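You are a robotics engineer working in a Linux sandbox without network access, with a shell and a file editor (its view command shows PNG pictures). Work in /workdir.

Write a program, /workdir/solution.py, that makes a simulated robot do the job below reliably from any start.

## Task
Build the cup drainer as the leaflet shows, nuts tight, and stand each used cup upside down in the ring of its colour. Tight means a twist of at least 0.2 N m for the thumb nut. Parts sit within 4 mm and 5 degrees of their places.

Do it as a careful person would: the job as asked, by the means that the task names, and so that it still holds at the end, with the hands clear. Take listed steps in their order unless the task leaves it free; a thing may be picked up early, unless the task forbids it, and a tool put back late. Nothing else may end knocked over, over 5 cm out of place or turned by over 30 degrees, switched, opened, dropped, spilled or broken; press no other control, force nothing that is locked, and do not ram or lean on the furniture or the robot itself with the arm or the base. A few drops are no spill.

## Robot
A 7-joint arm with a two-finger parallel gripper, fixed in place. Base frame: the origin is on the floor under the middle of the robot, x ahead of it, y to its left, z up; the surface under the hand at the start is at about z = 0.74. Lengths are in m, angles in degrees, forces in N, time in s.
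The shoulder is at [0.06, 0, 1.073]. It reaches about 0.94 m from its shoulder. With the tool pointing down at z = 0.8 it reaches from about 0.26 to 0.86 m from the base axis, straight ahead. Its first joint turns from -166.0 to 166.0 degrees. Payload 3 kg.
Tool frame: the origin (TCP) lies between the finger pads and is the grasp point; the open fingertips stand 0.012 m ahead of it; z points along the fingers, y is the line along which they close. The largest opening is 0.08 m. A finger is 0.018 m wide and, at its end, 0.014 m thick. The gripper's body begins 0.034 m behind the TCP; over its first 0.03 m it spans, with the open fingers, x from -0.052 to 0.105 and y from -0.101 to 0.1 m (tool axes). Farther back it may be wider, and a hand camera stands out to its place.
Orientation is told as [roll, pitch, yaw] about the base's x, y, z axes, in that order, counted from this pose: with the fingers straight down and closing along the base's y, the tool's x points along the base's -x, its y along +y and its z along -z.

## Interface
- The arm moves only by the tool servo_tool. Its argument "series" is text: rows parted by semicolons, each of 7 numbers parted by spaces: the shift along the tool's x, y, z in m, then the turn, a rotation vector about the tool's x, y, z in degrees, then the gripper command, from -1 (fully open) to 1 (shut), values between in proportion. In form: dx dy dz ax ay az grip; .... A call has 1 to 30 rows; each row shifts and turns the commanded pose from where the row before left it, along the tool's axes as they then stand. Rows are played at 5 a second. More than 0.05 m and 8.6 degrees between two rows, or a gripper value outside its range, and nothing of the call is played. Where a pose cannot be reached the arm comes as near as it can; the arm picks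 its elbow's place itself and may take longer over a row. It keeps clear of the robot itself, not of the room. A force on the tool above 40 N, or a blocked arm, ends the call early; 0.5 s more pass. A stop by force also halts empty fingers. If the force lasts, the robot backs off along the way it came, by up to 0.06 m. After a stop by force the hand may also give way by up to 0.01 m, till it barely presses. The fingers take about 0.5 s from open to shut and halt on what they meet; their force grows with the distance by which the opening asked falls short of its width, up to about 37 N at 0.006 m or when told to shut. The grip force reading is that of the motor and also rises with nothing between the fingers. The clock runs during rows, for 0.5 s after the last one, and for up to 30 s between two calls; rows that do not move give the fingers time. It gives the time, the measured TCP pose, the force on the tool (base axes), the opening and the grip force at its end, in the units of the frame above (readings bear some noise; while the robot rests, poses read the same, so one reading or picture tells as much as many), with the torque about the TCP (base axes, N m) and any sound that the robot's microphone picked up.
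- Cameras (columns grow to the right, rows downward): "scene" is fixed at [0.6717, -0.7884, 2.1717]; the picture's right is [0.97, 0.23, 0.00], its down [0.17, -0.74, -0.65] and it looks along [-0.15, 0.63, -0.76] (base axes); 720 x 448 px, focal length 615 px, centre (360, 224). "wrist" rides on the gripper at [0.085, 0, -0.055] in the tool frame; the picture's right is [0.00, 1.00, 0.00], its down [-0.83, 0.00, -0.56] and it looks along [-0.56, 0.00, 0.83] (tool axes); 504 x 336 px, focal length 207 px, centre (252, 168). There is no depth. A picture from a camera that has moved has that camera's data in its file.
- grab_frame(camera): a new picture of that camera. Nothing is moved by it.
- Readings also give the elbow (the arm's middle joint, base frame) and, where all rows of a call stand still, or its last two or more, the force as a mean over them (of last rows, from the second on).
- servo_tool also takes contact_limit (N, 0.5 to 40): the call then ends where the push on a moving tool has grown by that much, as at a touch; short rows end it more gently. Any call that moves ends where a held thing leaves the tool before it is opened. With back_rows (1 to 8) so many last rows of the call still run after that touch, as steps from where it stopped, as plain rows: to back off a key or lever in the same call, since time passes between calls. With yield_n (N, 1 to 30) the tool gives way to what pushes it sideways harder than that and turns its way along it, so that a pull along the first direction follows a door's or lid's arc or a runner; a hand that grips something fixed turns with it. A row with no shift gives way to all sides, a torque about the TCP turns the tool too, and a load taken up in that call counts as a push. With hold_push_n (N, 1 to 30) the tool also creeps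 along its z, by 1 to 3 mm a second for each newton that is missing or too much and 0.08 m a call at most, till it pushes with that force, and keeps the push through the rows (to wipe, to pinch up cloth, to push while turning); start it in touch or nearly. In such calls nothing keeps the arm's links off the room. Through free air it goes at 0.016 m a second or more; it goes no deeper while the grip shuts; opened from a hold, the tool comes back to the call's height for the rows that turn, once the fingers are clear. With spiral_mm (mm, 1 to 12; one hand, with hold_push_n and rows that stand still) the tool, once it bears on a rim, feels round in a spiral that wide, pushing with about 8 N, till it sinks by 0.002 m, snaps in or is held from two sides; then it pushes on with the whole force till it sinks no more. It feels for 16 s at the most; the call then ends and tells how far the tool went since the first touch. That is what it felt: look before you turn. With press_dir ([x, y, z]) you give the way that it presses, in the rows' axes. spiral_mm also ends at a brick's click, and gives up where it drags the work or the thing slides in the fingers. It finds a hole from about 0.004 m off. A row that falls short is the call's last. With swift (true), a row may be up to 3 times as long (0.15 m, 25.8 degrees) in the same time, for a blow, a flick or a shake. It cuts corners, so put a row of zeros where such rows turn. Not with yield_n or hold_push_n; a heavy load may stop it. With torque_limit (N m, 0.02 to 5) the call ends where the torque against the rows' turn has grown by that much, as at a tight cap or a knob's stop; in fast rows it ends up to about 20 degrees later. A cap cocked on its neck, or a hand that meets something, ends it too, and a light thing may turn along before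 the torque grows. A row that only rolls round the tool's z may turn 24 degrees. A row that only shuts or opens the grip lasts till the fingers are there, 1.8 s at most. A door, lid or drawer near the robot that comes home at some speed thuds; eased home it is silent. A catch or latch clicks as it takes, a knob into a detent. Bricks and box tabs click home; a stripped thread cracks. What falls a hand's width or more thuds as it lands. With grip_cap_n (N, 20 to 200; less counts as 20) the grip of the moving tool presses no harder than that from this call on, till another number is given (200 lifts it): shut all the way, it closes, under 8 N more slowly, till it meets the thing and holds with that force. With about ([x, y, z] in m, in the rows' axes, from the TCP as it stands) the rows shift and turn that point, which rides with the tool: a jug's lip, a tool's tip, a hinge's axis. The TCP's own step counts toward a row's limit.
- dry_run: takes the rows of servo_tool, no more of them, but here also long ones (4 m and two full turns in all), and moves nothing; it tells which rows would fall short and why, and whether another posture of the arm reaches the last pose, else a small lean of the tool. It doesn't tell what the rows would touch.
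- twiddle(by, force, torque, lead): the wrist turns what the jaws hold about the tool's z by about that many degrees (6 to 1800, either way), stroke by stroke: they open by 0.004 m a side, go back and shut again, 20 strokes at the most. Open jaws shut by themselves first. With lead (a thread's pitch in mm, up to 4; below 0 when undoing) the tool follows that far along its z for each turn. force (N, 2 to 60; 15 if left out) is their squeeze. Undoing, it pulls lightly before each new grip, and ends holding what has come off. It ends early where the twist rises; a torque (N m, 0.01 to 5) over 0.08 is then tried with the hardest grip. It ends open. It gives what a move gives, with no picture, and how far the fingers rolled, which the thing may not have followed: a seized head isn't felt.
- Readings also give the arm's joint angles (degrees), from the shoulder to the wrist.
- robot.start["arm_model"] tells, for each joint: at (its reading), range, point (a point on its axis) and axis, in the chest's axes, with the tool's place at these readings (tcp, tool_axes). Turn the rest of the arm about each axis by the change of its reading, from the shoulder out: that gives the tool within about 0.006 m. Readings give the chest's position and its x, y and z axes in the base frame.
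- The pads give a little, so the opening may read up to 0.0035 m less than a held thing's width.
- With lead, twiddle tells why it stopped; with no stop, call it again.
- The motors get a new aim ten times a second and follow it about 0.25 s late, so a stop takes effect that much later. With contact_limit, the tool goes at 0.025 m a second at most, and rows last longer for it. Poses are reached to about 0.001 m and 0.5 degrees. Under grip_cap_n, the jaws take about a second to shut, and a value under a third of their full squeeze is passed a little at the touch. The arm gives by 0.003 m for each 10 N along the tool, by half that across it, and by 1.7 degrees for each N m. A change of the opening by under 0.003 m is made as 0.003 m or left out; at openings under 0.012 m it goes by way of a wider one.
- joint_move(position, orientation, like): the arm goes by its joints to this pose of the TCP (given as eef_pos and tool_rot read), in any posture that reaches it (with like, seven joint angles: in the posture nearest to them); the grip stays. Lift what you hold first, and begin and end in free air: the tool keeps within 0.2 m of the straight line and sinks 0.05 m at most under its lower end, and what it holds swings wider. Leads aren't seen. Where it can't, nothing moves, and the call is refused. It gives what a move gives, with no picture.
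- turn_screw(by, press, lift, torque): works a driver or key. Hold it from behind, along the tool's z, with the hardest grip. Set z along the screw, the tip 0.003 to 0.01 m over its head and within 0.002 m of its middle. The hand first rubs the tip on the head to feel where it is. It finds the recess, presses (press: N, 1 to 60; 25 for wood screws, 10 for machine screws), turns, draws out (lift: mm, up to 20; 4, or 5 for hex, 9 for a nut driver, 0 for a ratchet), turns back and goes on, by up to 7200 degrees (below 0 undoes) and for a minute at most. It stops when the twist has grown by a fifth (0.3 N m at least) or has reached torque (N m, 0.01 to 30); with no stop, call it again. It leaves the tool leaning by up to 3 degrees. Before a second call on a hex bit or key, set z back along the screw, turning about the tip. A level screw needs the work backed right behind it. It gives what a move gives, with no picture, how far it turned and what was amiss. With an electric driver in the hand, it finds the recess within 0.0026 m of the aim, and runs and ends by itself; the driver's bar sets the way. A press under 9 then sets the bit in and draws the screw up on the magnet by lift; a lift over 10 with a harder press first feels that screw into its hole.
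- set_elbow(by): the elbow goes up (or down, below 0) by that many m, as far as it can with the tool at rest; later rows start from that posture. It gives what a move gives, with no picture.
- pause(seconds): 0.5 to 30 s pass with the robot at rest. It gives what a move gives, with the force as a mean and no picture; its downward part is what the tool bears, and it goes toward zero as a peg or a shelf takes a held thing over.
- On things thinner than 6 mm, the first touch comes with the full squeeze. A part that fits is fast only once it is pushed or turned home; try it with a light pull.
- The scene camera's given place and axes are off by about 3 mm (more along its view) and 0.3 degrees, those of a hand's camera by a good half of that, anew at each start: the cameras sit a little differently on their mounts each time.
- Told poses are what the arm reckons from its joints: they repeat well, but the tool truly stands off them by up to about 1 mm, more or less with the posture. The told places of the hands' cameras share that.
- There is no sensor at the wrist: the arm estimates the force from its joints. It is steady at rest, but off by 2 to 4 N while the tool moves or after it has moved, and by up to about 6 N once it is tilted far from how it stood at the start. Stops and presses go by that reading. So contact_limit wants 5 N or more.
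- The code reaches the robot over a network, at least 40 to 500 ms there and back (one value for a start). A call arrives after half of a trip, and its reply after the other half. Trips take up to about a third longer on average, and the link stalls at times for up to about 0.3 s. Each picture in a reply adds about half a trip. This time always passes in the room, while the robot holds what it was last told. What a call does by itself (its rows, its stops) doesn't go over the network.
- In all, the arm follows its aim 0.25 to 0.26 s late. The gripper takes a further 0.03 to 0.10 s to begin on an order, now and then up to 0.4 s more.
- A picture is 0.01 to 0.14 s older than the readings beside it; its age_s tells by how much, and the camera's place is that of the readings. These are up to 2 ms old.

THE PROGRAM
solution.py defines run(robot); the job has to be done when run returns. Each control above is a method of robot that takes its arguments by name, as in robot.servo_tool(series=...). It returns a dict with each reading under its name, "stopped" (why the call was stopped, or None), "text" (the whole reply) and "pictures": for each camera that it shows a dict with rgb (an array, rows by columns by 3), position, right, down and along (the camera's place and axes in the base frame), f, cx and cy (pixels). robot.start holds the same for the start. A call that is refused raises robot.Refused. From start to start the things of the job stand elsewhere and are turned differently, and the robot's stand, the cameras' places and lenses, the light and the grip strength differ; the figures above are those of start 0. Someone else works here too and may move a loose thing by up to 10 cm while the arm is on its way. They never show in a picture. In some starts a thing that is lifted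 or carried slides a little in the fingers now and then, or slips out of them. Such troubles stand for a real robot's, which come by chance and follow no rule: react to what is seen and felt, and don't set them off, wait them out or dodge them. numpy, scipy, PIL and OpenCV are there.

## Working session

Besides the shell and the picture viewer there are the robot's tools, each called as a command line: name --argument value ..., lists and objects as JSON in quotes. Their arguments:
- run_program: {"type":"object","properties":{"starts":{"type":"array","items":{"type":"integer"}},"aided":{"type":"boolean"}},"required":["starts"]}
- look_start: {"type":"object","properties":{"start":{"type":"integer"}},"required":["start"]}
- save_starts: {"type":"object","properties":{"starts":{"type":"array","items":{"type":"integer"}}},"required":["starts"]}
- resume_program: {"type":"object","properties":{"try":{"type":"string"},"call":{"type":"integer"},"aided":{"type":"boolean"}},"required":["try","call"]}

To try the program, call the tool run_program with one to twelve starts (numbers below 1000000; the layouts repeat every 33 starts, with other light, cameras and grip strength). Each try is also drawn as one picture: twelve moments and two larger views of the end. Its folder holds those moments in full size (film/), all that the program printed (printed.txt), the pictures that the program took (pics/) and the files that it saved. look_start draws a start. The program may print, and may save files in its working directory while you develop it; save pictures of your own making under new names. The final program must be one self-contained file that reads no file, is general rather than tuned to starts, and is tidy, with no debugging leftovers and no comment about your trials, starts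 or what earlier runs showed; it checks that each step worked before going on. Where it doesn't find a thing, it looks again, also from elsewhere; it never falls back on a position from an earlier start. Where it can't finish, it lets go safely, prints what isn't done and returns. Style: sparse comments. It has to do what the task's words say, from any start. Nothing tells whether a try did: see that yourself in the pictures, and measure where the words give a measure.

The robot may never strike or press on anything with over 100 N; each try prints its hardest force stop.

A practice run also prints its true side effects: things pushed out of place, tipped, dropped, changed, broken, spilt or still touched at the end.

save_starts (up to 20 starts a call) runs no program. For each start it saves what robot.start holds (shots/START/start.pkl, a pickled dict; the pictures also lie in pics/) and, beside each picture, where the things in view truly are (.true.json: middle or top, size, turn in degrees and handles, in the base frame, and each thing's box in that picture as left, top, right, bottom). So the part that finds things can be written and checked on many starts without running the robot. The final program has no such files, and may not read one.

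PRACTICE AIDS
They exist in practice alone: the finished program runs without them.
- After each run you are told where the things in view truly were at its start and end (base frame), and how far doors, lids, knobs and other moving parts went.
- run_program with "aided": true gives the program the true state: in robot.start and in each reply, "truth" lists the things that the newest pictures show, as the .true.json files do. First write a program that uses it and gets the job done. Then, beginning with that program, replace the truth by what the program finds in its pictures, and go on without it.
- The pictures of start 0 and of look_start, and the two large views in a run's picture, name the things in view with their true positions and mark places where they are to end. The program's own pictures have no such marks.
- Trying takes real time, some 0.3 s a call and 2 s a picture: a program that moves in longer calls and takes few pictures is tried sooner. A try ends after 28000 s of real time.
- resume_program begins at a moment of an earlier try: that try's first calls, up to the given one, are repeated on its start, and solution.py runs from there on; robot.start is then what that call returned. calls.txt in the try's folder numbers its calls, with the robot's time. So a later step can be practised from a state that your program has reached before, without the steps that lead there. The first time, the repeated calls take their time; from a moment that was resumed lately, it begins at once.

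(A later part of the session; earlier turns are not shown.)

```bash
cd /workdir; cat src/c_view.py src/d_find.py
```

```text
# ---------------------------------------------------------------- pictures

def ramp(x, zero, one):
    return np.clip((x - zero) / (one - zero), 0, 1)


def colour_maps(rgb):
    """How well each pixel fits each material, with the table's green as the reference."""
    light = np.log(cv2.GaussianBlur(rgb, (0, 0), 0.6) + 4)
    chroma = light[..., [0, 2]] - light[..., [1]]
    green, level = np.array([-0.19, -0.2]), np.log(140)
    for reach in (0.16, 0.12, 0.08):
        near = norm(chroma[::3, ::3] - green) < reach
        if near.mean() > 0.02:
            green, level = np.median(chroma[::3, ::3][near], 0), np.median(light[::3, ::3, 1][near])
    red, blue = np.moveaxis(chroma - green - [0.17, 0.16], -1, 0)
    bright, tint = light.max(2) - level, np.hypot(red, blue)
    maps = {
        "table": ramp(np.hypot(red + 0.17, blue + 0.16), 0.13, 0.07) * ramp(bright, -1.0, -0.7),
        "black": ramp(bright, -0.35, -0.65) * ramp(tint, 0.36, 0.2)
        * np.maximum(ramp(red + blue, -0.3, -0.16), ramp(bright, -0.8, -1.1)),
        "grey": ramp(tint, 0.15, 0.07) * ramp(bright, -0.85, -0.55),
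        "white": ramp(tint, 0.2, 0.1) * ramp(bright, -0.25, 0.1),
        "wood": ramp(red, 0.04, 0.12) * ramp(red, 0.62, 0.45) * ramp(blue, -0.1, -0.2) * ramp(bright, -0.8, -0.5),
        "red": ramp(red, 0.4, 0.6) * ramp(blue + 0.2 * red, -0.05, 0.05),
        "orange": ramp(red, 0.3, 0.55) * ramp(blue + 0.2 * red, 0, -0.12),
        "teal": ramp(red - blue, -0.12, -0.35) * ramp(red, -0.15, -0.3),
        "green": ramp(blue - red, -0.08, -0.22) * ramp(blue, -0.22, -0.36) * ramp(red, 0.05, -0.08),
    }
    return {name: m.astype(np.float32) for name, m in maps.items()}


class View:
    """A picture with its camera; mount is the correction of the camera's told pose."""

    def __init__(self, picture, mount):
        rgb = np.asarray(picture["rgb"], np.float32)
        self.rgb = cv2.GaussianBlur(rgb, (0, 0), 0.7)
        self.f, self.middle = picture["f"], np.array([picture["cx"], picture["cy"]]) - 0.5
        self.told_at = np.array(picture["position"])
        left, _, right = np.linalg.svd(np.array([picture[k] for k in ("right", "down", "along")]).T)
        self.told_axes = left @ right
        self.mount = mount
        self.scale = np.ones(2)
        self.open = np.zeros(self.rgb.shape[:2], np.float32)
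        self.open[2:-2, 2:-2] = 1
        self.maps = colour_maps(rgb)

    @property
    def at(self):
        return self.told_at + self.told_axes @ self.mount[:3]

    @property
    def axes(self):
        return self.told_axes @ Rotation.from_rotvec(self.mount[3:]).as_matrix()

    def pixels(self, points):
        local = (points - self.at) @ self.axes
        depth = local[..., 2:]
        return np.where(depth > 0.01, self.middle + self.f * self.scale * local[..., :2] / np.maximum(depth, 0.01), -1e4)

    @staticmethod
    def sample(image, pixels):
        return map_coordinates(image, [pixels[..., 1], pixels[..., 0]], order=1)

    def colour(self, name, points):
        return self.sample(self.maps[name], self.pixels(points))


class HandView(View):
    """The hand camera's picture, placed by the tool's pose and with the fingers left out."""

    def __init__(self, picture, mount, p, R, width):
        super().__init__(picture, mount)
        self.told_at = p + R @ CAMERA_AT
        for side in (-1, 1):
            for spans in (([-0.011, 0.011], [-0.001, 0.016], [0.012, -0.008]), ([-0.013, 0.013], [0.004, 0.03], [-0.006, -0.05])):
                x, y, z = grid(*spans)
                corners = self.pixels(p + np.stack([x, side * (y + width / 2), z], 1) @ R.T)
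                cv2.fillConvexPoly(self.open, cv2.convexHull(np.rint(corners).astype(np.int32)), 0)
        self.maps = {name: m * self.open for name, m in self.maps.items()}

    def narrowed(self, share):
        """The view as it applies to a thing that the fingers squeeze to this share of its width."""
        view = copy(self)
        view.scale = np.array([share, 1])
        return view


# ---------------------------------------------------------------- finding flat things by their colour patterns

def border(half_x, half_y, z):
    return np.vstack([patch(np.linspace(-half_x, half_x, 11), [-half_y, half_y], z),
                      patch([-half_x, half_x], np.linspace(-half_y, half_y, 7)[1:-1], z)])


def on_leaflet(xs, heights):
    x, s = grid(xs, heights)
    return x[:, None] * X + s[:, None] * LEAFLET_SLOPE


# Rows of colour, weight and the local points at which the colour is looked for.
PATTERNS = {
    BASE: [("wood", 0.5, border(0.158, 0.043, 0)), ("wood", -0.7, border(0.175, 0.06, -0.01)),
           ("wood", 0.5, patch([-0.12, -0.08, -0.045, 0.045, 0.08, 0.12], [-0.012, 0.012], 0)),
           ("white", 0.5, circle(0.006 * UP, 0.028, 12)), ("wood", -0.3, circle(0.006 * UP, 0.028, 12))],
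    HOPPER: [*((colour, 0.4, circle([x, 0, 0.007], 0.039, 16)) for colour, x in RING_X.items()),
             ("grey", 0.3, patch([-0.154, -0.13, 0.13, 0.154], [-0.018, 0.018], 0)),
             ("grey", 0.3, np.vstack([circle([x, 0, 0], 0.024, 6) for x in RING_X.values()]))],
    PEG_BOARD: [("wood", 1.0, border(0.09, 0.02, 0.01)), ("wood", -1.0, border(0.102, 0.032, 0.005))],
    LEAFLET: [("white", 0.5, on_leaflet(np.linspace(-0.2, 0.2, 15), [0.007])),
              ("white", -0.5, patch(np.linspace(-0.2, 0.2, 15), [-0.007], 0)),
              ("white", 0.5, on_leaflet([-0.204, 0.204], np.linspace(0.01, 0.1, 4))),
              ("white", -0.5, on_leaflet([-0.218, 0.218], np.linspace(0.01, 0.1, 4))),
              ("table", -1.0, on_leaflet(np.linspace(-0.2, 0.2, 5), [0.03, 0.1, 0.2]))],
}


def flat(kind, poses):
    """Level things from rows of x, y, z and yaw."""
    return Thing(kind, poses[..., :3], turn(UP, poses[..., 3]))


def pattern_match(things, view):
    """The pattern's points, each one's share, and what each adds to the fit."""
    rows = PATTERNS[things.kind]
    total = sum(max(weight, 0) for _, weight, _ in rows)
    points = [local @ np.swapaxes(things.axes, -1, -2) + things.centre[..., None, :] for _, _, local in rows]
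    weights = np.concatenate([np.full(len(local), weight / len(local) / total) for _, weight, local in rows])
    colours = np.concatenate([view.colour(row[0], at) for row, at in zip(rows, points)], -1)
    return np.concatenate(points, -2), np.maximum(weights, 0), weights * colours


def best_flat(kind, views, points, yaws):
    """The pose about the given points that fits the kind's pattern best."""
    if not len(points):
        return None
    index, yaw = grid(np.arange(len(points)), yaws)
    poses = np.column_stack([points[index], yaw])
    offsets = [0, -1, 1, -2, 2]
    steps = np.stack(grid(offsets, offsets, [0], offsets), 1) * [0.006, 0.006, 0, 2.5]
    for scale in (1, 0.6, 0.35, 0.2, 0):
        scores = sum(pattern_match(flat(kind, poses), view)[2].sum(-1) for view in views)
        best = poses[np.argmax(scores)]
        poses = best + scale * steps
    return flat(kind, best)


def showing(colour, views, z, share):
    """Points at a height, within the arm's range, whose surroundings show the colour."""
    cells = np.arange(-1.15, 1.15, 0.012)
    points = patch(cells, cells, z)
    seen = [cv2.blur(view.colour(colour, points).reshape(len(cells), -1), (5, 5)).ravel() for view in views]
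    return points[(np.sort(seen, 0)[-2:].mean(0) > share) & (np.abs(norm(points[:, :2]) - 0.66) < 0.48)]


# ---------------------------------------------------------------- finding round things by their outlines

def outline(things, eye, n):
    """Points and tangents on the foot's arc, the top's arc and the two sides, and each point's share."""
    kind, axis, centre = things.kind, things.axis[..., None, :], things.centre[..., None, :]
    along = dot(eye - centre, axis)
    aside = eye - centre - along[..., None] * axis
    front = unit(aside)
    across = np.cross(axis, front)
    taper = (kind.top - kind.foot) / kind.height
    graze = np.arccos(np.clip((kind.radius(0) + taper * along) / (norm(aside) + 1e-9), -1, 1))
    t = (np.arange(n) + 0.5) / n * 2 - 1
    points, tangents, shares = [], [], []
    for end, radius in ((-1, kind.foot), (1, kind.top + kind.lip)):
        facing = end * along > kind.height / 2
        span = np.where(facing, np.pi - graze, graze)
        a = (np.pi * facing + span * t)[..., None]
        radial = np.cos(a) * front + np.sin(a) * across
        points.append(centre + end * (kind.height / 2 - kind.bevel) * axis + (radius - kind.bevel) * radial)
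        tangents.append(np.cos(a) * across - np.sin(a) * front)
        shares.append(2 * span * radius + 0 * t)
    for side in (-1, 1):
        radial = np.cos(graze)[..., None] * front + side * np.sin(graze)[..., None] * across
        z = 0.45 * kind.height * t[:, None]
        points.append(centre + z * axis + (kind.radius(z) - kind.bevel) * radial)
        tangents.append(unit(axis + taper * radial) + 0 * z)
        shares.append(kind.height * np.sin(graze) * norm(aside) / norm(eye - centre) + 0 * t)
    points, tangents, shares = np.concatenate(points, -2), np.concatenate(tangents, -2), np.concatenate(shares, -1)
    normals = unit(np.cross(tangents, points - eye))
    outward = np.sign(dot(normals, points - centre))[..., None]
    return points + kind.bevel * outward * normals, outward * tangents, shares / shares.sum(-1, keepdims=True)


def outline_match(things, view, slack=0.0):
    """The outline's points, each one's share, and what each adds by the colour just inside and not outside."""
    kind = things.kind
    points, tangents, shares = outline(things, view.at, 6)
    rays = points - view.at
    step = np.maximum(1.8 * norm(rays) / view.f, slack)[..., None]
    outward = unit(np.cross(tangents, rays))
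    inside = view.colour(kind.colour, points - (step + 2 * kind.lip) * outward)
    if kind.lip:
        inside[..., 6:12] = np.maximum(inside[..., 6:12], 0.8 * view.colour("white", (points - step * outward)[..., 6:12, :]))
    return points, shares, shares * (inside - view.colour(kind.colour, points + step * outward))


def match(things, view, slack=0.0):
    return pattern_match(things, view) if things.kind in PATTERNS else outline_match(things, view, slack)


def evidence(thing, views, solids, slack=0.0):
    """How well the views bear the pose out, from 0 to 1, and how many views' worth of the thing they show."""
    fit = shown = 0.0
    for view in views:
        points, shares, fits = match(thing, view, slack)
        visible = view.sample(view.open, view.pixels(points)) * ~hidden(points, view.at, solids)
        fit, shown = fit + max(0, dot(fits, visible)), shown + dot(shares, visible)
    return fit / (shown + 0.05), shown


def trial_axes(kind):
    rises = [kind.lying_rise] + ([0.7] if kind is SPACER else [])
    turns = np.arange(0, 360, 20.0)
    axes = [UP[None], -UP[None]] + [np.sqrt(1 - rise ** 2) * heading(turns) + rise * UP for rise in rises]
    axes = np.vstack(axes)
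    if kind.foot == kind.top:
        axes = axes[axes @ [0.01, 0.001, 1] > 0]
    return axes_about(axes)


def blob(kind, view, points):
    """How much a patch of the kind's colour and size stands out at the points."""
    pixels, per_metre = view.pixels(points)[:, None], (view.f / norm(points - view.at))[:, None, None]
    inner, outer = (view.sample(view.maps[kind.colour], pixels + per_metre * circle(0 * UP, radius, n)[:, :2]).mean(1)
                    for radius, n in ((0.5 * min(kind.foot, kind.height), 4), (1.2 * np.hypot(kind.top, kind.height / 2), 8)))
    return inner * (1 - 0.9 * outer)


def round_candidates(kind, views, points, count=4):
    """Well separated poses about the given centres whose outlines fit the colour best."""
    cover = sum(blob(kind, view, points) for view in views)
    order = np.argsort(-cover)[:800]
    points = points[order[cover[order] > 0.4]]
    axes = trial_axes(kind)
    which, turned = grid(np.arange(len(points)), np.arange(len(axes)))
    things = Thing(kind, points[which], axes[turned])
    things = things[things.centre[:, 2] - kind.depth(things.axis[:, 2]) > TABLE - 0.006]
    if not len(things.centre):
        return []
    scores = sum(np.maximum(0, outline_match(things, view, 0.3 * kind.foot)[2].sum(-1)) for view in views)
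    scores *= np.where(things.tilt < 1, 1.2, 1.0)
    found = []
    while len(found) < count and scores.max() > 0.3:
        found.append(things[np.argmax(scores)])
        scores[(norm(things.centre - found[-1].centre) < 0.025) & (angle(things.axis, found[-1].axis) < 40)] = 0
    return found


# ---------------------------------------------------------------- fitting poses to colours and edges

SCATTER = np.vstack([np.zeros(6), np.random.default_rng(0).normal(size=(400, 6))])


def freedom_of(shift, twist):
    return np.concatenate([np.broadcast_to(shift, 3), np.radians(np.broadcast_to(twist, 3))])


def changed(thing, change, frame):
    """The thing shifted along and turned about the frame's axes."""
    return Thing(thing.kind, thing.centre + change[..., :3] @ frame.T,
                 Rotation.from_rotvec(change[..., 3:] @ frame.T).as_matrix() @ thing.axes)


def align(thing, views, shift, twist, frame=np.eye(3)):
    """Searches about a pose for the one whose colours fit best."""
    for scale in (1, 0.7, 0.45, 0.3, 0.2):
        things = changed(thing, scale * SCATTER * freedom_of(shift, twist), frame)
        scores = np.mean([match(things, view, 0.4 * scale * np.max(shift))[2].sum(-1) for view in views], 0)
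        thing = things[np.argmax(scores - 0.01 * scale * norm(SCATTER))]
    return thing


def wall_edge(x, radius, height, side, eye, n=30):
    """The outline of a ring's outer (side 1) or inner (-1) wall: its foot where it faces the eye, else its top."""
    points = circle(x * X, radius, n)
    outward = side * unit(points - x * X)
    return points + height * UP * (dot(outward, eye - points) < 0)[:, None], np.cross(outward, UP)


def straight_edge(a, b, n):
    a, b = np.array(a), np.array(b)
    return a + np.linspace(0.06, 0.94, n)[:, None] * (b - a), np.tile(unit(b - a), (n, 1))


def edges(thing, eye):
    """Rows of the colour inside an edge (if it is known), its points and its tangents."""
    kind = thing.kind
    if kind is BASE:
        corners = patch([-0.165, 0.165], [-0.05, 0.05], 0)[[0, 1, 3, 2, 0]]
        local = [(None, *straight_edge(a, b, n)) for a, b, n in zip(corners, corners[1:], (10, 26, 10, 26))]
        local += [("white", *wall_edge(0, radius, 0.006, side, thing.local(eye))) for radius, side in ((0.0305, 1), (0.02525, -1))]
        for x in (-ROD_X, ROD_X):
            rod = Thing(Kind("rod", "", 0.05, 0.004, 0.004), np.array([x, 0, ROD_TOP - BASE_TOP - 0.026]), np.eye(3))
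            local.append((None, *(a[16:] for a in outline(rod, thing.local(eye), 8)[:2])))
    elif kind is HOPPER:
        local = [(colour, *wall_edge(x, radius, 0.008, side, thing.local(eye)))
                 for colour, x in RING_X.items() for radius, side in ((0.04085, 1), (0.0373, -1))]
        for s in (-1, 1):
            local += [(None, *wall_edge(s * ROD_X, 0.00485, 0, -1, eye, 12)),
                      (None, *straight_edge([-0.124, s * 0.042, 0], [0.124, s * 0.042, 0], 16)),
                      (None, *straight_edge([s * 0.16, -0.025, 0], [s * 0.16, 0.025, 0], 10)),
                      *((None, *straight_edge([s * 0.126, y, 0], [s * 0.16, y, 0], 6)) for y in (-0.025, 0.025))]
    else:
        points, tangents, shares = outline(thing, eye, 16)
        colours = [kind.colour, "white" if kind.lip else kind.colour, kind.colour, kind.colour]
        return [(colour, points[i:i + 16], tangents[i:i + 16])
                for colour, i in zip(colours, range(0, 64, 16)) if shares[i] > 0.004]
    return [(colour, thing.point(points), tangents @ thing.axes.T) for colour, points, tangents in local]


def trace_edge(view, colour, points, tangents, reach):
    """The pixels of the strongest edges across the expected ones, with their normals and weights."""
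    pixels = view.pixels(points)
    normals = unit(view.pixels(points + 1e-4 * tangents) - pixels)[:, ::-1] * [1, -1]
    offsets = np.arange(-reach - 0.5, reach + 0.6, 0.25)
    probes = pixels[:, None] + offsets[:, None] * normals[:, None]
    profile = cv2.remap(view.rgb, probes.astype(np.float32), None, cv2.INTER_CUBIC)
    strength = norm(profile[:, 4:] - profile[:, :-4])
    probes, offsets = probes[:, 2:-2], offsets[2:-2]
    merit = 1 - 0.3 * (offsets / reach) ** 2 + 0 * strength
    if colour:
        inner, outer = (view.sample(view.maps[colour], probes + d * normals[:, None]) for d in (-1.7, 1.7))
        merit = merit * (0.15 + np.clip(inner - outer, 0, 0.6))
    rows, best = np.arange(len(points)), np.argmax(strength * merit, 1)
    near = np.abs(np.arange(len(offsets)) - best[:, None]) <= 3
    peak = near * np.maximum(strength - 0.75 * strength[rows, best, None], 0) + 1e-9 * near
    found = pixels + (peak @ offsets / peak.sum(1))[:, None] * normals
    weights = ramp(strength[rows, best], 4, 12) * ramp(merit[rows, best], 0.1, 0.4)
    return found, normals, weights * (view.sample(view.open, found) > 0.99) * (np.abs(offsets[best]) < reach)


def trace(thing, view, solids, reach):
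    """The thing's edge points, the pixels found for them with normals and weights, and which are in sight."""
    parts = [(points, *trace_edge(view, colour, points, tangents, reach)) for colour, points, tangents in edges(thing, view.at)]
    points, found, normals, weights = map(np.concatenate, zip(*parts))
    visible = (view.sample(view.open, view.pixels(points)) > 0.99) & ~hidden(points, view.at, solids)
    return points, found, normals, weights * visible, visible


def agreement(thing, views, solids):
    """The share of the thing's visible edges that the views show where the pose has them."""
    hits = count = 0.0
    for view in views:
        points, found, normals, weights, visible = trace(thing, view, solids, 4)
        slack = 0.7 + 0.0006 * view.f / norm(points - view.at)
        hits += dot(np.sqrt(weights), np.exp(-(dot(view.pixels(points) - found, normals) / slack) ** 2 / 2))
        count += visible.sum()
    return hits / (count + 3)


def refine(thing, views, solids, shift, twist, frame=np.eye(3), reaches=(5, 2.5, 1.5, 1.5), mounts=()):
    """Fits a pose to the edges. shift and twist are its freedom along and about the frame's axes;
    the given camera mounts are corrected too."""
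    freedom, mount_freedom = freedom_of(shift, twist), freedom_of(0.002, 0.23)

    def moved(x):
        for i, mount in enumerate(mounts, 1):
            mount[:] = x[6 * i:6 * i + 6] * mount_freedom
        return changed(thing, x[:6] * freedom, frame)

    def misfit(x):
        now = moved(x)
        errors = np.concatenate([weights * dot(view.pixels(now.point(local)) - found, normals) / 0.5
                                 for view, local, found, normals, weights in traces])
        return np.concatenate([0.5 * np.sign(errors) * np.sqrt(np.log1p(errors ** 2)), x])

    x = np.concatenate([np.zeros(6), *(mount / mount_freedom for mount in mounts)])
    for reach in reaches:
        now, traces = moved(x), []
        for view in views:
            points, found, normals, weights, _ = trace(now, view, solids, reach)
            traces.append((view, now.local(points), found, normals, weights))
        x = least_squares(misfit, x, max_nfev=12, xtol=1e-3, ftol=1e-3).x
    return moved(x)
```

```bash
cd /workdir; cat src/e_world.py
```

```text
# ---------------------------------------------------------------- what is known of the table

PARTS = {"hopper": HOPPER, **{kind.name: kind for kind in CUPS}, "beaker": BEAKER,
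         "first spacer": SPACER, "second spacer": SPACER, "first nut": NUT, "second nut": NUT}
SEEN, FOUND = 0.4, 0.58


def upright_if_nearly(thing):
    """A small fitted tilt is taken for noise."""
    pole = UP * np.sign(thing.axis[2])
    if angle(thing.axis, pole) > {NUT: 7, HOPPER: 1.5}.get(thing.kind, 4):
        return thing
    return replace(thing, axes=alignment(thing.axis, pole) @ thing.axes)


def alignment(a, b):
    return turn(np.cross(a, b), angle(a, b))


class World:
    """The poses of the things, by name, and the table's extent in the axes of the drainer's base."""

    def __init__(self):
        self.things = {}
        self.table = None
        self.mailer = np.zeros((0, 3))
        self.unknown = []

    @property
    def base(self):
        return self.things["base"]

    def solids(self, *without):
        solids = [solid for name, thing in self.things.items() if name not in without for solid in thing.solids()]
        if self.table is not None:
            solids.append(Solid(self.base.point([0, self.table[1, 1] + 0.5, 0]), self.base.axes, np.array([2, 0.5, 2])))
        return solids + self.unknown

    def inside(self, points):
        """How far within the table's edges the points lie."""
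        local = self.base.local(points)[..., :2]
        return np.minimum(local - self.table[0], self.table[1] - local).min(-1)

    def evidence(self, name, views, thing=None, slack=0.0):
        return evidence(thing or self.things[name], views, self.solids(name), slack)

    def find_base(self, views, mounts=()):
        base = best_flat(BASE, views, showing("wood", views, BASE_TOP, 0.2), np.arange(0, 180, 6.0))
        if base is None or evidence(base, views, [])[0] < SEEN:
            return False
        if dot(base.axes[:, 1], base.centre) < 0:
            base.axes = base.axes * [-1, -1, 1]
        self.things["base"] = refine(base, views, [], [0.005, 0.005, 0.0003], [0.05, 0.05, 2], mounts=mounts)
        return True

    def find_surroundings(self, views):
        base, xs, ys = self.base, np.arange(-1.0, 1.0, 0.01), np.arange(-0.5, 0.8, 0.01)
        cells = patch(xs, ys, TABLE - BASE_TOP)

        def area(colour):
            seen = np.max([view.colour(colour, base.point(cells)) for view in views if isinstance(view, HandView)], 0) > 0.6
            return cells[cv2.morphologyEx(seen.reshape(len(xs), -1).astype(np.uint8), cv2.MORPH_OPEN, np.ones((4, 4))).ravel() > 0]

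        self.table = np.percentile(area("table")[:, :2], [0.3, 99.7], 0)
        self.mailer = base.point(area("red"))
        points = showing("wood", views, TABLE + 0.01, 0.4)
        points = points[(gaps(balls_at(points, 0.01), base.solids()) > 0) & (self.inside(points) > 0)]
        board = best_flat(PEG_BOARD, views, points - 0.01 * UP, np.arange(0, 180, 8.0))
        if board and evidence(board, views, [])[0] > 0.3:
            board.axes = board.axes * ([1, 1, 1] if dot(board.axes[:, 0], board.centre) > 0 else [-1, -1, 1])
            self.things["peg board"] = board
        points = base.point(patch(np.arange(-0.9, 0.9, 0.02), np.arange(0.08, 0.4, 0.012), TABLE - BASE_TOP))
        for name in ("first leaflet", "second leaflet"):
            self.things[name] = best_flat(LEAFLET, views, points, bearing(base.axes[:, 0]) + np.arange(-24, 25, 4.0))
            points = points[norm(points - self.things[name].centre) > 0.38]

    def fit(self, name, views, thing=None):
        """The pose close to the given or known one that fits the views best."""
        thing, solids = thing or self.things[name], self.solids(name)
        twist = 2 if thing.kind is HOPPER else 6
        return upright_if_nearly(refine(thing, views, solids, [0.005, 0.005, 0.002], [twist, twist, 8]))

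    def merit(self, name, views, thing):
        return (self.evidence(name, views, thing)[0] + 2 * agreement(thing, views, self.solids(name))) / 3

    def refit(self, name, views, thing=None):
        """Like fit, for a pose that may be a finger's width off."""
        thing = thing or self.things[name]
        twist = [2, 2, 4] if thing.kind is HOPPER else [8, 8, 12]
        near, far = (self.fit(name, views, start) for start in (thing, align(thing, views, [0.009, 0.009, 0.002], twist)))
        return far if self.merit(name, views, far) > self.merit(name, views, near) + 0.1 else near

    def floor(self, name, point):
        """The height of the surface under a point."""
        heights = np.arange(point[2], TABLE, -0.0005)
        under = gaps(balls_at(point * [1, 1, 0] + heights[:, None] * UP, 0), self.solids(name)) < 0
        return heights[under][0] if under.any() else TABLE

    def with_collar(self, name, views):
        """The nut with its collar on the right side: told by its height if it lies flat, else by its outline."""
        nut = self.things[name]
        if abs(nut.axis[2]) > 0.9:
            height = nut.centre[2] - self.floor(name, nut.centre)
            collar_up = abs(nut.axis[2]) > 0.999 and height < (NUT.height + NUT.collar) / 2
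            return nut.flipped() if collar_up == (nut.axis[2] > 0) else nut
        votes = []
        for way in (nut, nut.flipped()):
            points = way.point(circle(-(NUT.height + NUT.collar) / 2 * UP, 0.007, 12))
            votes.append(sum(dot(view.colour("black", points) - 0.5, ~hidden(points + 0.04 * unit(points - view.at), view.at, nut.solids()))
                             for view in views))
        return nut.flipped() if votes[1] > votes[0] else nut

    def sighted(self, name, view):
        """Where base or hopper seem to be in this one view, which shares the arm's error at this posture."""
        return refine(self.things[name], [view], self.solids(name), [0.001, 0.001, 0.0004], [0.01, 0.01, 0.15], reaches=(3, 2, 1.5))

    def fit_in_hand(self, name, view, R):
        """The held thing's pose; it can slide and pivot between the pads."""
        thing = self.things[name]
        near, far = (refine(start, [view], [], [0.002, 0.001, 0.002], [1.5, 5, 1.5], R)
                     for start in (thing, align(thing, [view], [0.004, 0.0003, 0.004], [1, 12, 1], R)))
        merits = [self.merit(name, [view], pose) for pose in (near, far)]
        return far if merits[1] > max(0.55, merits[0] + 0.15) else near

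    def find(self, name, views, near=None, least=FOUND):
        """Searches the table, or the surroundings of a point; the pose is noted if the thing is found."""
        kind, solids = PARTS[name], self.solids(name)
        if kind is HOPPER:
            guesses = [best_flat(HOPPER, views, showing("teal", views, z + 0.007, 0.05) - 0.007 * UP, np.arange(0, 360, 8.0))
                       for z in (PLATE_ON_TABLE, PLATE_ON_TABLE + 0.02, PLATE_ON_SPACERS, PLATE_ON_SPACERS + 0.05)]
        else:
            guesses = round_candidates(kind, views, self.possible_centres(kind, views, solids, near))
        best = 0.0
        for guess in filter(None, guesses):
            thing = self.refit(name, views, guess)
            fit, shown = self.merit(name, views, thing), evidence(thing, views, solids)[1]
            score = (fit - 0.3) * shown * (1.1 if thing.tilt < 1 else 1.0)
            if fit > least and shown > 0.9 and score > best and gaps(balls_at(thing.centre, 0), solids) > 0:
                best, self.things[name] = score, thing
        return best > 0

    def possible_centres(self, kind, views, solids, near):
        """Points of the kind's colour that lie a little above the table or a solid."""
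        step, least = min(0.01, 0.55 * kind.foot), min(kind.foot, kind.height / 2)
        low, high = self.table if near is None else self.base.local(near)[:2] + [[-0.14], [0.14]]
        level = self.base.point(patch(np.arange(low[0], high[0], step), np.arange(low[1], high[1], step), 0))
        level = level[(norm(level[:, :2]) < 1.1) & (self.inside(level) > -0.01)]
        points = np.vstack([level + (z - BASE_TOP) * UP for z in np.arange(TABLE + least, 0.93, step)])
        points = points[sum(view.colour(kind.colour, points) for view in views) > 0.7]
        beneath = balls_at(points - kind.height / 2 * UP, 0)
        borne = np.minimum(gaps(beneath, solids), beneath[:, 2] - TABLE) < 0.012
        return points[borne & (gaps(balls_at(points, 0.6 * least), solids) > 0)]
```

```bash
cd /workdir; cat src/f_plan.py
```

```text
# ---------------------------------------------------------------- planning

BACK_OFF, HOVER = 0.055, 0.04
RESTAGING = 4.0
COLUMN = Solid(np.array([0.06, 0, 0.7]), np.eye(3), np.array([0.13, 0.13, 0.5]), 0.0)
FINGER = np.array([*((x, y, 0.009, 0.003) for x in (-0.006, 0.006) for y in (0.003, 0.011)),
                   (-0.003, 0.007, 0.001, 0.007), (0.003, 0.007, 0.001, 0.007),
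                   (0, 0.01, -0.01, 0.01), (0, 0.012, -0.022, 0.0115), (0, 0.014, -0.032, 0.012)])
PALM = np.vstack([balls_at(patch([-0.011, 0, 0.011], np.linspace(-0.091, 0.091, 11), -0.044), 0.013),
                  balls_at(patch([0], np.linspace(-0.077, 0.077, 7), -0.066), 0.03),
                  balls_at(patch([0], np.linspace(-0.07, 0.07, 5), -0.092), 0.038),
                  [(-0.041, 0, z, 0.019) for z in (-0.056, -0.08)],
                  [(0.092, 0, -0.066, 0.027), (0.07, 0, -0.085, 0.02), (0.045, 0, -0.1, 0.02)],
                  [(0, 0, z, 0.056) for z in (-0.13, -0.17, -0.21, -0.25)]])


def hand_balls(width):
    finger = FINGER + [0, width / 2, 0, 0]
    return np.vstack([finger, finger * [1, -1, 1, 1], PALM])


def posed(balls, p, R):
    points = p[..., None, :] + balls[..., :3] @ np.swapaxes(R, -1, -2)
    return np.concatenate([points, np.broadcast_to(balls[..., 3:], (*points.shape[:-1], 1))], -1)


def headroom(balls):
    return (balls[..., 2] - balls[..., 3]).min(-1) - TABLE


def tool_pose(thing, hold, near):
    """The tool pose, nearest to the given axes, at which the held thing has this pose."""
    R = thing.axes @ hold.axes.T if thing.kind is HOPPER else alignment(near @ hold.axis, thing.axis) @ near
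    return thing.centre - R @ hold.centre, R


@dataclass
class Holds:
    """Poses of a thing in the tool's axes, with the opening that lets it go and a cost for each."""
    poses: Thing
    openings: np.ndarray
    costs: np.ndarray


def width_of(hold):
    """A round thing's diameter between the pads."""
    return 2 * hold.kind.radius(-dot(hold.centre, hold.axis))


def opening_for(hold):
    kind = hold.kind
    if kind is HOPPER:
        return 0.034 + 0 * hold.centre[..., 0]
    return np.minimum(0.08, 2 * kind.radius(0.012 - dot(hold.centre, hold.axis)) + 0.016)


@cache
def holds_of(kind):
    """The jaws close on the web between two of the hopper's rings, or across a round thing's axis."""
    if kind is HOPPER:
        side, yaw, lean = grid([-0.041, 0.041], [-90, 90], np.arange(-24, 25, 8))
        axes = tool(0, lean).transpose(0, 2, 1) @ turn(UP, yaw)
        poses = Thing(kind, -side[:, None] * axes[..., 0] - 0.001 * axes[..., 2], axes)
        return Holds(poses, opening_for(poses), np.abs(lean) / 12)
    rows = []
    for lean in range(-180, 180, 10):
        axes, upright = tool(0, lean).T, np.cos(np.radians(lean))
        ends = [np.sign(upright)] if abs(upright) > 0.3 else [0]
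        for end in [-1, 0, 1] if kind is SPACER and abs(upright) < 0.55 else ends:
            along = end * max(0, kind.height / 2 - 0.015) * axes[:, 2]
            clear = [short for short in (0, 0.005, 0.009) if gaps(PALM, Thing(kind, short * UP - along, axes).solids()).min() > 0]
            rows += [(short * UP - along, axes, (short / 0.007) ** 2) for short in clear[:3 if kind.foot < 0.02 else 1]]
    centres, axes, costs = map(np.array, zip(*rows))
    poses = Thing(kind, centres, axes)
    return Holds(poses, opening_for(poses), costs)


@dataclass
class Goal:
    """Where a thing is let go, in the axes of another; rise is the height at which it clears rod or ring."""
    pose: Thing
    on: str = "base"
    rise: float = 0.0
    drop: float = 0.0

    def over(self, bearer):
        return self.pose.carried_by(bearer.centre, bearer.axes)


def standing(kind, x, z, axis=UP):
    return Thing(kind, np.array([x, 0, z]), axes_about(axis))


RODS = (-ROD_X, ROD_X)
STEPS = [
    {"beaker": Goal(standing(BEAKER, 0, BEAKER.height / 2), rise=0.006)},
    {name: Goal(standing(SPACER, x, 0.085), rise=0.0855, drop=0.0475) for name, x in zip(("first spacer", "second spacer"), RODS)},
    {"hopper": Goal(standing(HOPPER, 0, PLATE_ON_SPACERS - BASE_TOP), rise=0.058)},
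    {name: Goal(standing(NUT, x, 0.0165), "hopper", rise=0.009) for name, x in zip(("first nut", "second nut"), RODS)},
    {kind.name: Goal(standing(kind, RING_X[kind.colour], kind.height / 2, -UP), "hopper", rise=0.008) for kind in CUPS},
]


def finished(base):
    """The poses of the parts in the finished drainer."""
    things = {"base": base}
    for step in STEPS:
        things.update({name: goal.over(things[goal.on]).shifted(-goal.drop * UP) for name, goal in step.items()})
    return {name: things[name] for name in PARTS}


@dataclass
class Access:
    """For each place and each hold, the best tool pose and posture, and their cost."""
    cost: np.ndarray
    p: np.ndarray
    R: np.ndarray
    q: np.ndarray

    def __getitem__(self, index):
        return Access(self.cost[index], self.p[index], self.R[index], self.q[index])


class Planner:
    """Chooses holds, resting places and paths that keep hand and arm clear of everything."""

    def __init__(self, chain, world):
        self.chain, self.world = chain, world
        self.variety = 0.0
        self.random = np.random.default_rng(0)

    def arm_balls(self, q):
        _, _, points, axes = self.chain.forward(q)
        elbow, wrist = points[:, 3], points[:, 4]
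        return np.concatenate([balls_at(np.stack([wrist + d * axes[:, 5] for d in (-0.06, 0, 0.06)], 1), 0.065),
                               balls_at(np.stack([wrist + s * (elbow - wrist) for s in (0.2, 0.4, 0.7, 1)], 1), 0.08)], 1)

    def room(self, q, balls, solids):
        """The least distance of the arm, and of the balls that ride on the tool, from anything."""
        riding = posed(balls, *self.chain.forward(q)[:2])
        everything = np.concatenate([riding, self.arm_balls(q)], 1)
        return np.min([gaps(everything, solids).min(1), headroom(everything), gaps(riding, [COLUMN]).min(1)], 0)

    def access(self, places, holds, solids, rise=0.0):
        """The empty hand comes and goes along its fingers; the laden one goes straight up and down."""
        shape = len(places.centre), len(holds.costs)
        spins = [0] if places.kind is HOPPER else np.arange(0, 360, 10 if shape[0] == 1 else 20)
        place, hold, spin = grid(range(shape[0]), range(shape[1]), spins)
        R = places.axes[place] @ turn(UP, spin) @ holds.poses.axes[hold].transpose(0, 2, 1)
        p = places.centre[place] - np.einsum("nij,nj->ni", R, holds.poses.centre[hold])
        tilt, roll = angle(R[..., 2], -UP), np.abs(angle(R[..., 1], UP) - 90)
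        keep = np.flatnonzero((tilt < 70) & (roll < (32 if shape[0] == 1 else 5)))
        hands, gap = np.array([hand_balls(width) for width in holds.openings]), np.ones(len(p))
        stations = [(back, 0) for back in np.linspace(0, BACK_OFF, 4)] + [(BACK_OFF, HOVER)]
        for back, up in stations + [(0, up) for up in np.arange(0.025, rise + 0.04, 0.025)]:
            balls = posed(hands[hold[keep]], p[keep] - back * R[keep, :, 2] + up * UP, R[keep])
            gap[keep] = np.minimum(gap[keep], gaps(balls, solids + [COLUMN], 0.025).min(1))
            keep = keep[(gap[keep] > 0.001) & (headroom(balls) > 0.0019)]
        cost = np.full(len(p), np.inf)
        q = np.zeros((len(p), 7))
        if len(keep):
            q[keep], reached = self.chain.solve(p[keep], R[keep])
            strain = self.chain.strain(q[keep])
            for offset in (HOVER * UP - BACK_OFF * R[keep, :, 2], (rise + 0.04) * UP):
                raised, also = self.chain.solve(p[keep] + offset, R[keep], q[keep])
                reached, strain = reached & also, np.maximum(strain, self.chain.strain(raised))
            arm = self.arm_balls(q[keep])
            reached &= (gaps(arm, solids).min(1) > 0.012) & (headroom(arm) > 0.012)
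            total = strain + (tilt[keep] / (12 if rise else 40)) ** 2 + (tilt[keep] / 55) ** 8 + (roll[keep] / 15) ** 2
            total += 5 * np.exp(-gap[keep] / 0.005) + self.variety * self.random.random(len(keep)) ** 0.3
            cost[keep] = np.where(reached, total, np.inf)
        best = cost.reshape(*shape, -1).argmin(2) + len(spins) * np.arange(shape[0] * shape[1]).reshape(shape)
        return Access(cost, p, R, q)[best]

    def effort(self, thing, solids, rise=0.0):
        """The cost of the best hold on a thing in this pose."""
        holds = holds_of(thing.kind)
        return min(99, (self.access(thing[None], holds, solids, rise).cost + holds.costs).min())

    def resting_places(self, kind, solids):
        """Stable poses in the roomiest spots of the table, and a cost for each."""
        world = self.world
        spots = world.base.point(patch(np.arange(-0.3, 0.63, 0.02), np.arange(-0.2, 0.3, 0.02), TABLE - BASE_TOP))
        room = np.minimum(gaps(balls_at(spots + 0.02 * UP, 0), solids, 0.13), world.inside(spots) + 0.01)
        on_mailer = (norm(spots[:, None] - world.mailer) < 0.03).any(1)
        costs = 20 * (0.13 - room) + 1.2 * on_mailer + (np.abs(norm(spots[:, :2]) - 0.6) / 0.2) ** 4
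        if kind is HOPPER:
            axes = turn(UP, np.arange(0, 360, 15.0))
        else:
            lying = np.sqrt(1 - kind.lying_rise ** 2) * heading(np.arange(0, 360, 20.0)) + kind.lying_rise * UP
            axes = axes_about(np.vstack([UP, -UP] + ([] if kind is SPACER else [lying])))
        heights = PLATE_ON_TABLE - TABLE + 0 * axes[:, 2, 2] if kind is HOPPER else kind.depth(axes[:, 2, 2])
        rows = []
        for _ in range(9):
            spot = np.argmin(costs)
            for turned, height in zip(axes, heights):
                balls = Thing(kind, spots[spot] + height * UP, turned).balls()
                edge_margin = 0.035 if abs(turned[2, 2]) > 0.9 else 0.06
                if gaps(balls, solids).min() > 0.015 and world.inside(balls[:, :3]).min() > edge_margin:
                    rows.append((spots[spot] + height * UP, turned, costs[spot]))
            costs[norm(spots - spots[spot]) < 0.07] = 1e3
        if not rows:
            raise Trouble("there is no room on the table")
        centres, axes, costs = map(np.array, zip(*rows))
        return Thing(kind, centres, axes), costs

    def destination(self, name, goal, holds, before, regrip=False):
        """The best of the holds, given their costs so far, and where to go with it: to the goal,
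        or to a resting place from which another hold leads on. With no goal, any resting place does."""
        solids, usual = self.world.solids(name), holds_of(PARTS[name])

        def cost_at_goal(some):
            return self.access(goal.over(self.world.things[goal.on])[None], some, solids, goal.rise).cost[0]

        direct = before + (cost_at_goal(holds) if goal and not regrip else np.inf)
        if direct.min() < before.min() + RESTAGING + 1:
            return np.argmin(direct), goal
        later = solids + [solid for other, thing in finished(self.world.base).items() if other != name for solid in thing.solids()]
        places, place_costs = self.resting_places(PARTS[name], later)
        there = self.access(places, usual, later).cost
        onward = place_costs + RESTAGING + (there + usual.costs).min(1)
        if goal:
            final, onward = cost_at_goal(usual), np.full(len(place_costs), np.inf)
            for _ in range(3):
                by_hold = np.minimum(final, (there + onward[:, None]).min(0))
                onward = place_costs + RESTAGING + (there + usual.costs + by_hold).min(1)
        staged = before + (there if holds is usual else self.access(places, holds, solids).cost) + onward[:, None]
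        if min(direct.min(), staged.min()) == np.inf:
            raise Trouble(f"there is no way to put the {name} down")
        if direct.min() <= staged.min():
            return np.argmin(direct), goal
        place, hold = np.unravel_index(np.argmin(staged), staged.shape)
        return hold, Goal(places[place].seen_from(self.world.base.centre, self.world.base.axes))

    def ways_out(self, p, R, q, balls, solids):
        """Straight lines from a pose into free air: their lengths, ends and postures."""
        up, out = grid([0.03, 0.06, 0.1, 0.15, 0.21, 0.28], [0, -0.6, 0.6])
        ends = p + np.vstack([0 * UP, up[:, None] * (UP + out[:, None] * unit(p * [1, 1, 0]))])
        postures, reached = self.chain.solve(ends, np.tile(R, (len(ends), 1, 1)), np.tile(q, (len(ends), 1)))
        room = np.array([self.room(np.linspace(q, end, 16), balls, solids) for end in postures])
        good = reached & (room[:, -1] > 0.02) & (room.min(1) > min(room[0, 0], 0.008) - 0.002)
        return [(1.5 * norm(end - p) - 0.5 * (end - p)[2], end, posture) for end, posture in zip(ends[good], postures[good])]

    def path(self, start, end, balls, solids, laden):
        """The end of a line out from the start, the postures to swing through, and the start of a line in."""
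        outs, ins = self.ways_out(*start, balls, solids), self.ways_out(*end, balls, solids)
        options = [(a[0] + b[0] + bend / 60, a, b, bend) for a in outs for b in ins for bend in (0, 8, 16, 28)]
        best = np.inf, None
        for cost, (_, out, first), (_, into, last), bend in sorted(options, key=lambda option: option[0]):
            if cost > best[0]:
                break
            n = int(np.radians(np.abs(last - first)) @ [0.7, 0.7, 0.4, 0.5, 0.25, 0.25, 0.15] / 0.025) + 6
            share = np.linspace(0, 1, n)[:, None]
            postures = first + share * (last - first) - bend * (1 - np.abs(2 * share - 1)) * np.eye(7)[1]
            if self.room(postures, balls, solids).min() > 0.018:
                if laden:
                    cost += 3 * max(0, 0.03 - self.world.inside(self.chain.forward(postures)[0]).min())
                best = min(best, (cost, (out, postures, into, bend)), key=lambda option: option[0])
        if best[1] is None:
            raise Trouble("there is no free path")
        return best[1]

    def viewpoint(self, point, yaw, distance, balls, solids):
        """A tool pose and posture from which the hand camera sees the point, if possible looking along the yaw."""
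        turned, tilt, farther = grid([0, -15, 15, -30, 30, -60, 60, -90, 90, 135, -135, 180], [-20, -5, 10, 25], [0, 0.05, 0.1])
        R = tool(yaw + turned, tilt)
        eyes = point - (distance + farther)[:, None] * (R @ CAMERA_LOOK)
        p = eyes - R @ CAMERA_AT
        q, reached = self.chain.solve(p, R)
        cost = self.chain.strain(q) + np.abs(turned) / 30 + (tilt + 20) / 20 + 20 * farther
        cost += self.variety * self.random.random(len(cost))
        cost += [4 * hidden(point, eye, solids) for eye in eyes]
        cost[~reached | (self.room(q, balls, solids) < 0.025)] = np.inf
        best = np.argmin(cost)
        if cost[best] == np.inf:
            raise Trouble("there is no place to look from")
        return p[best], R[best], q[best]
```

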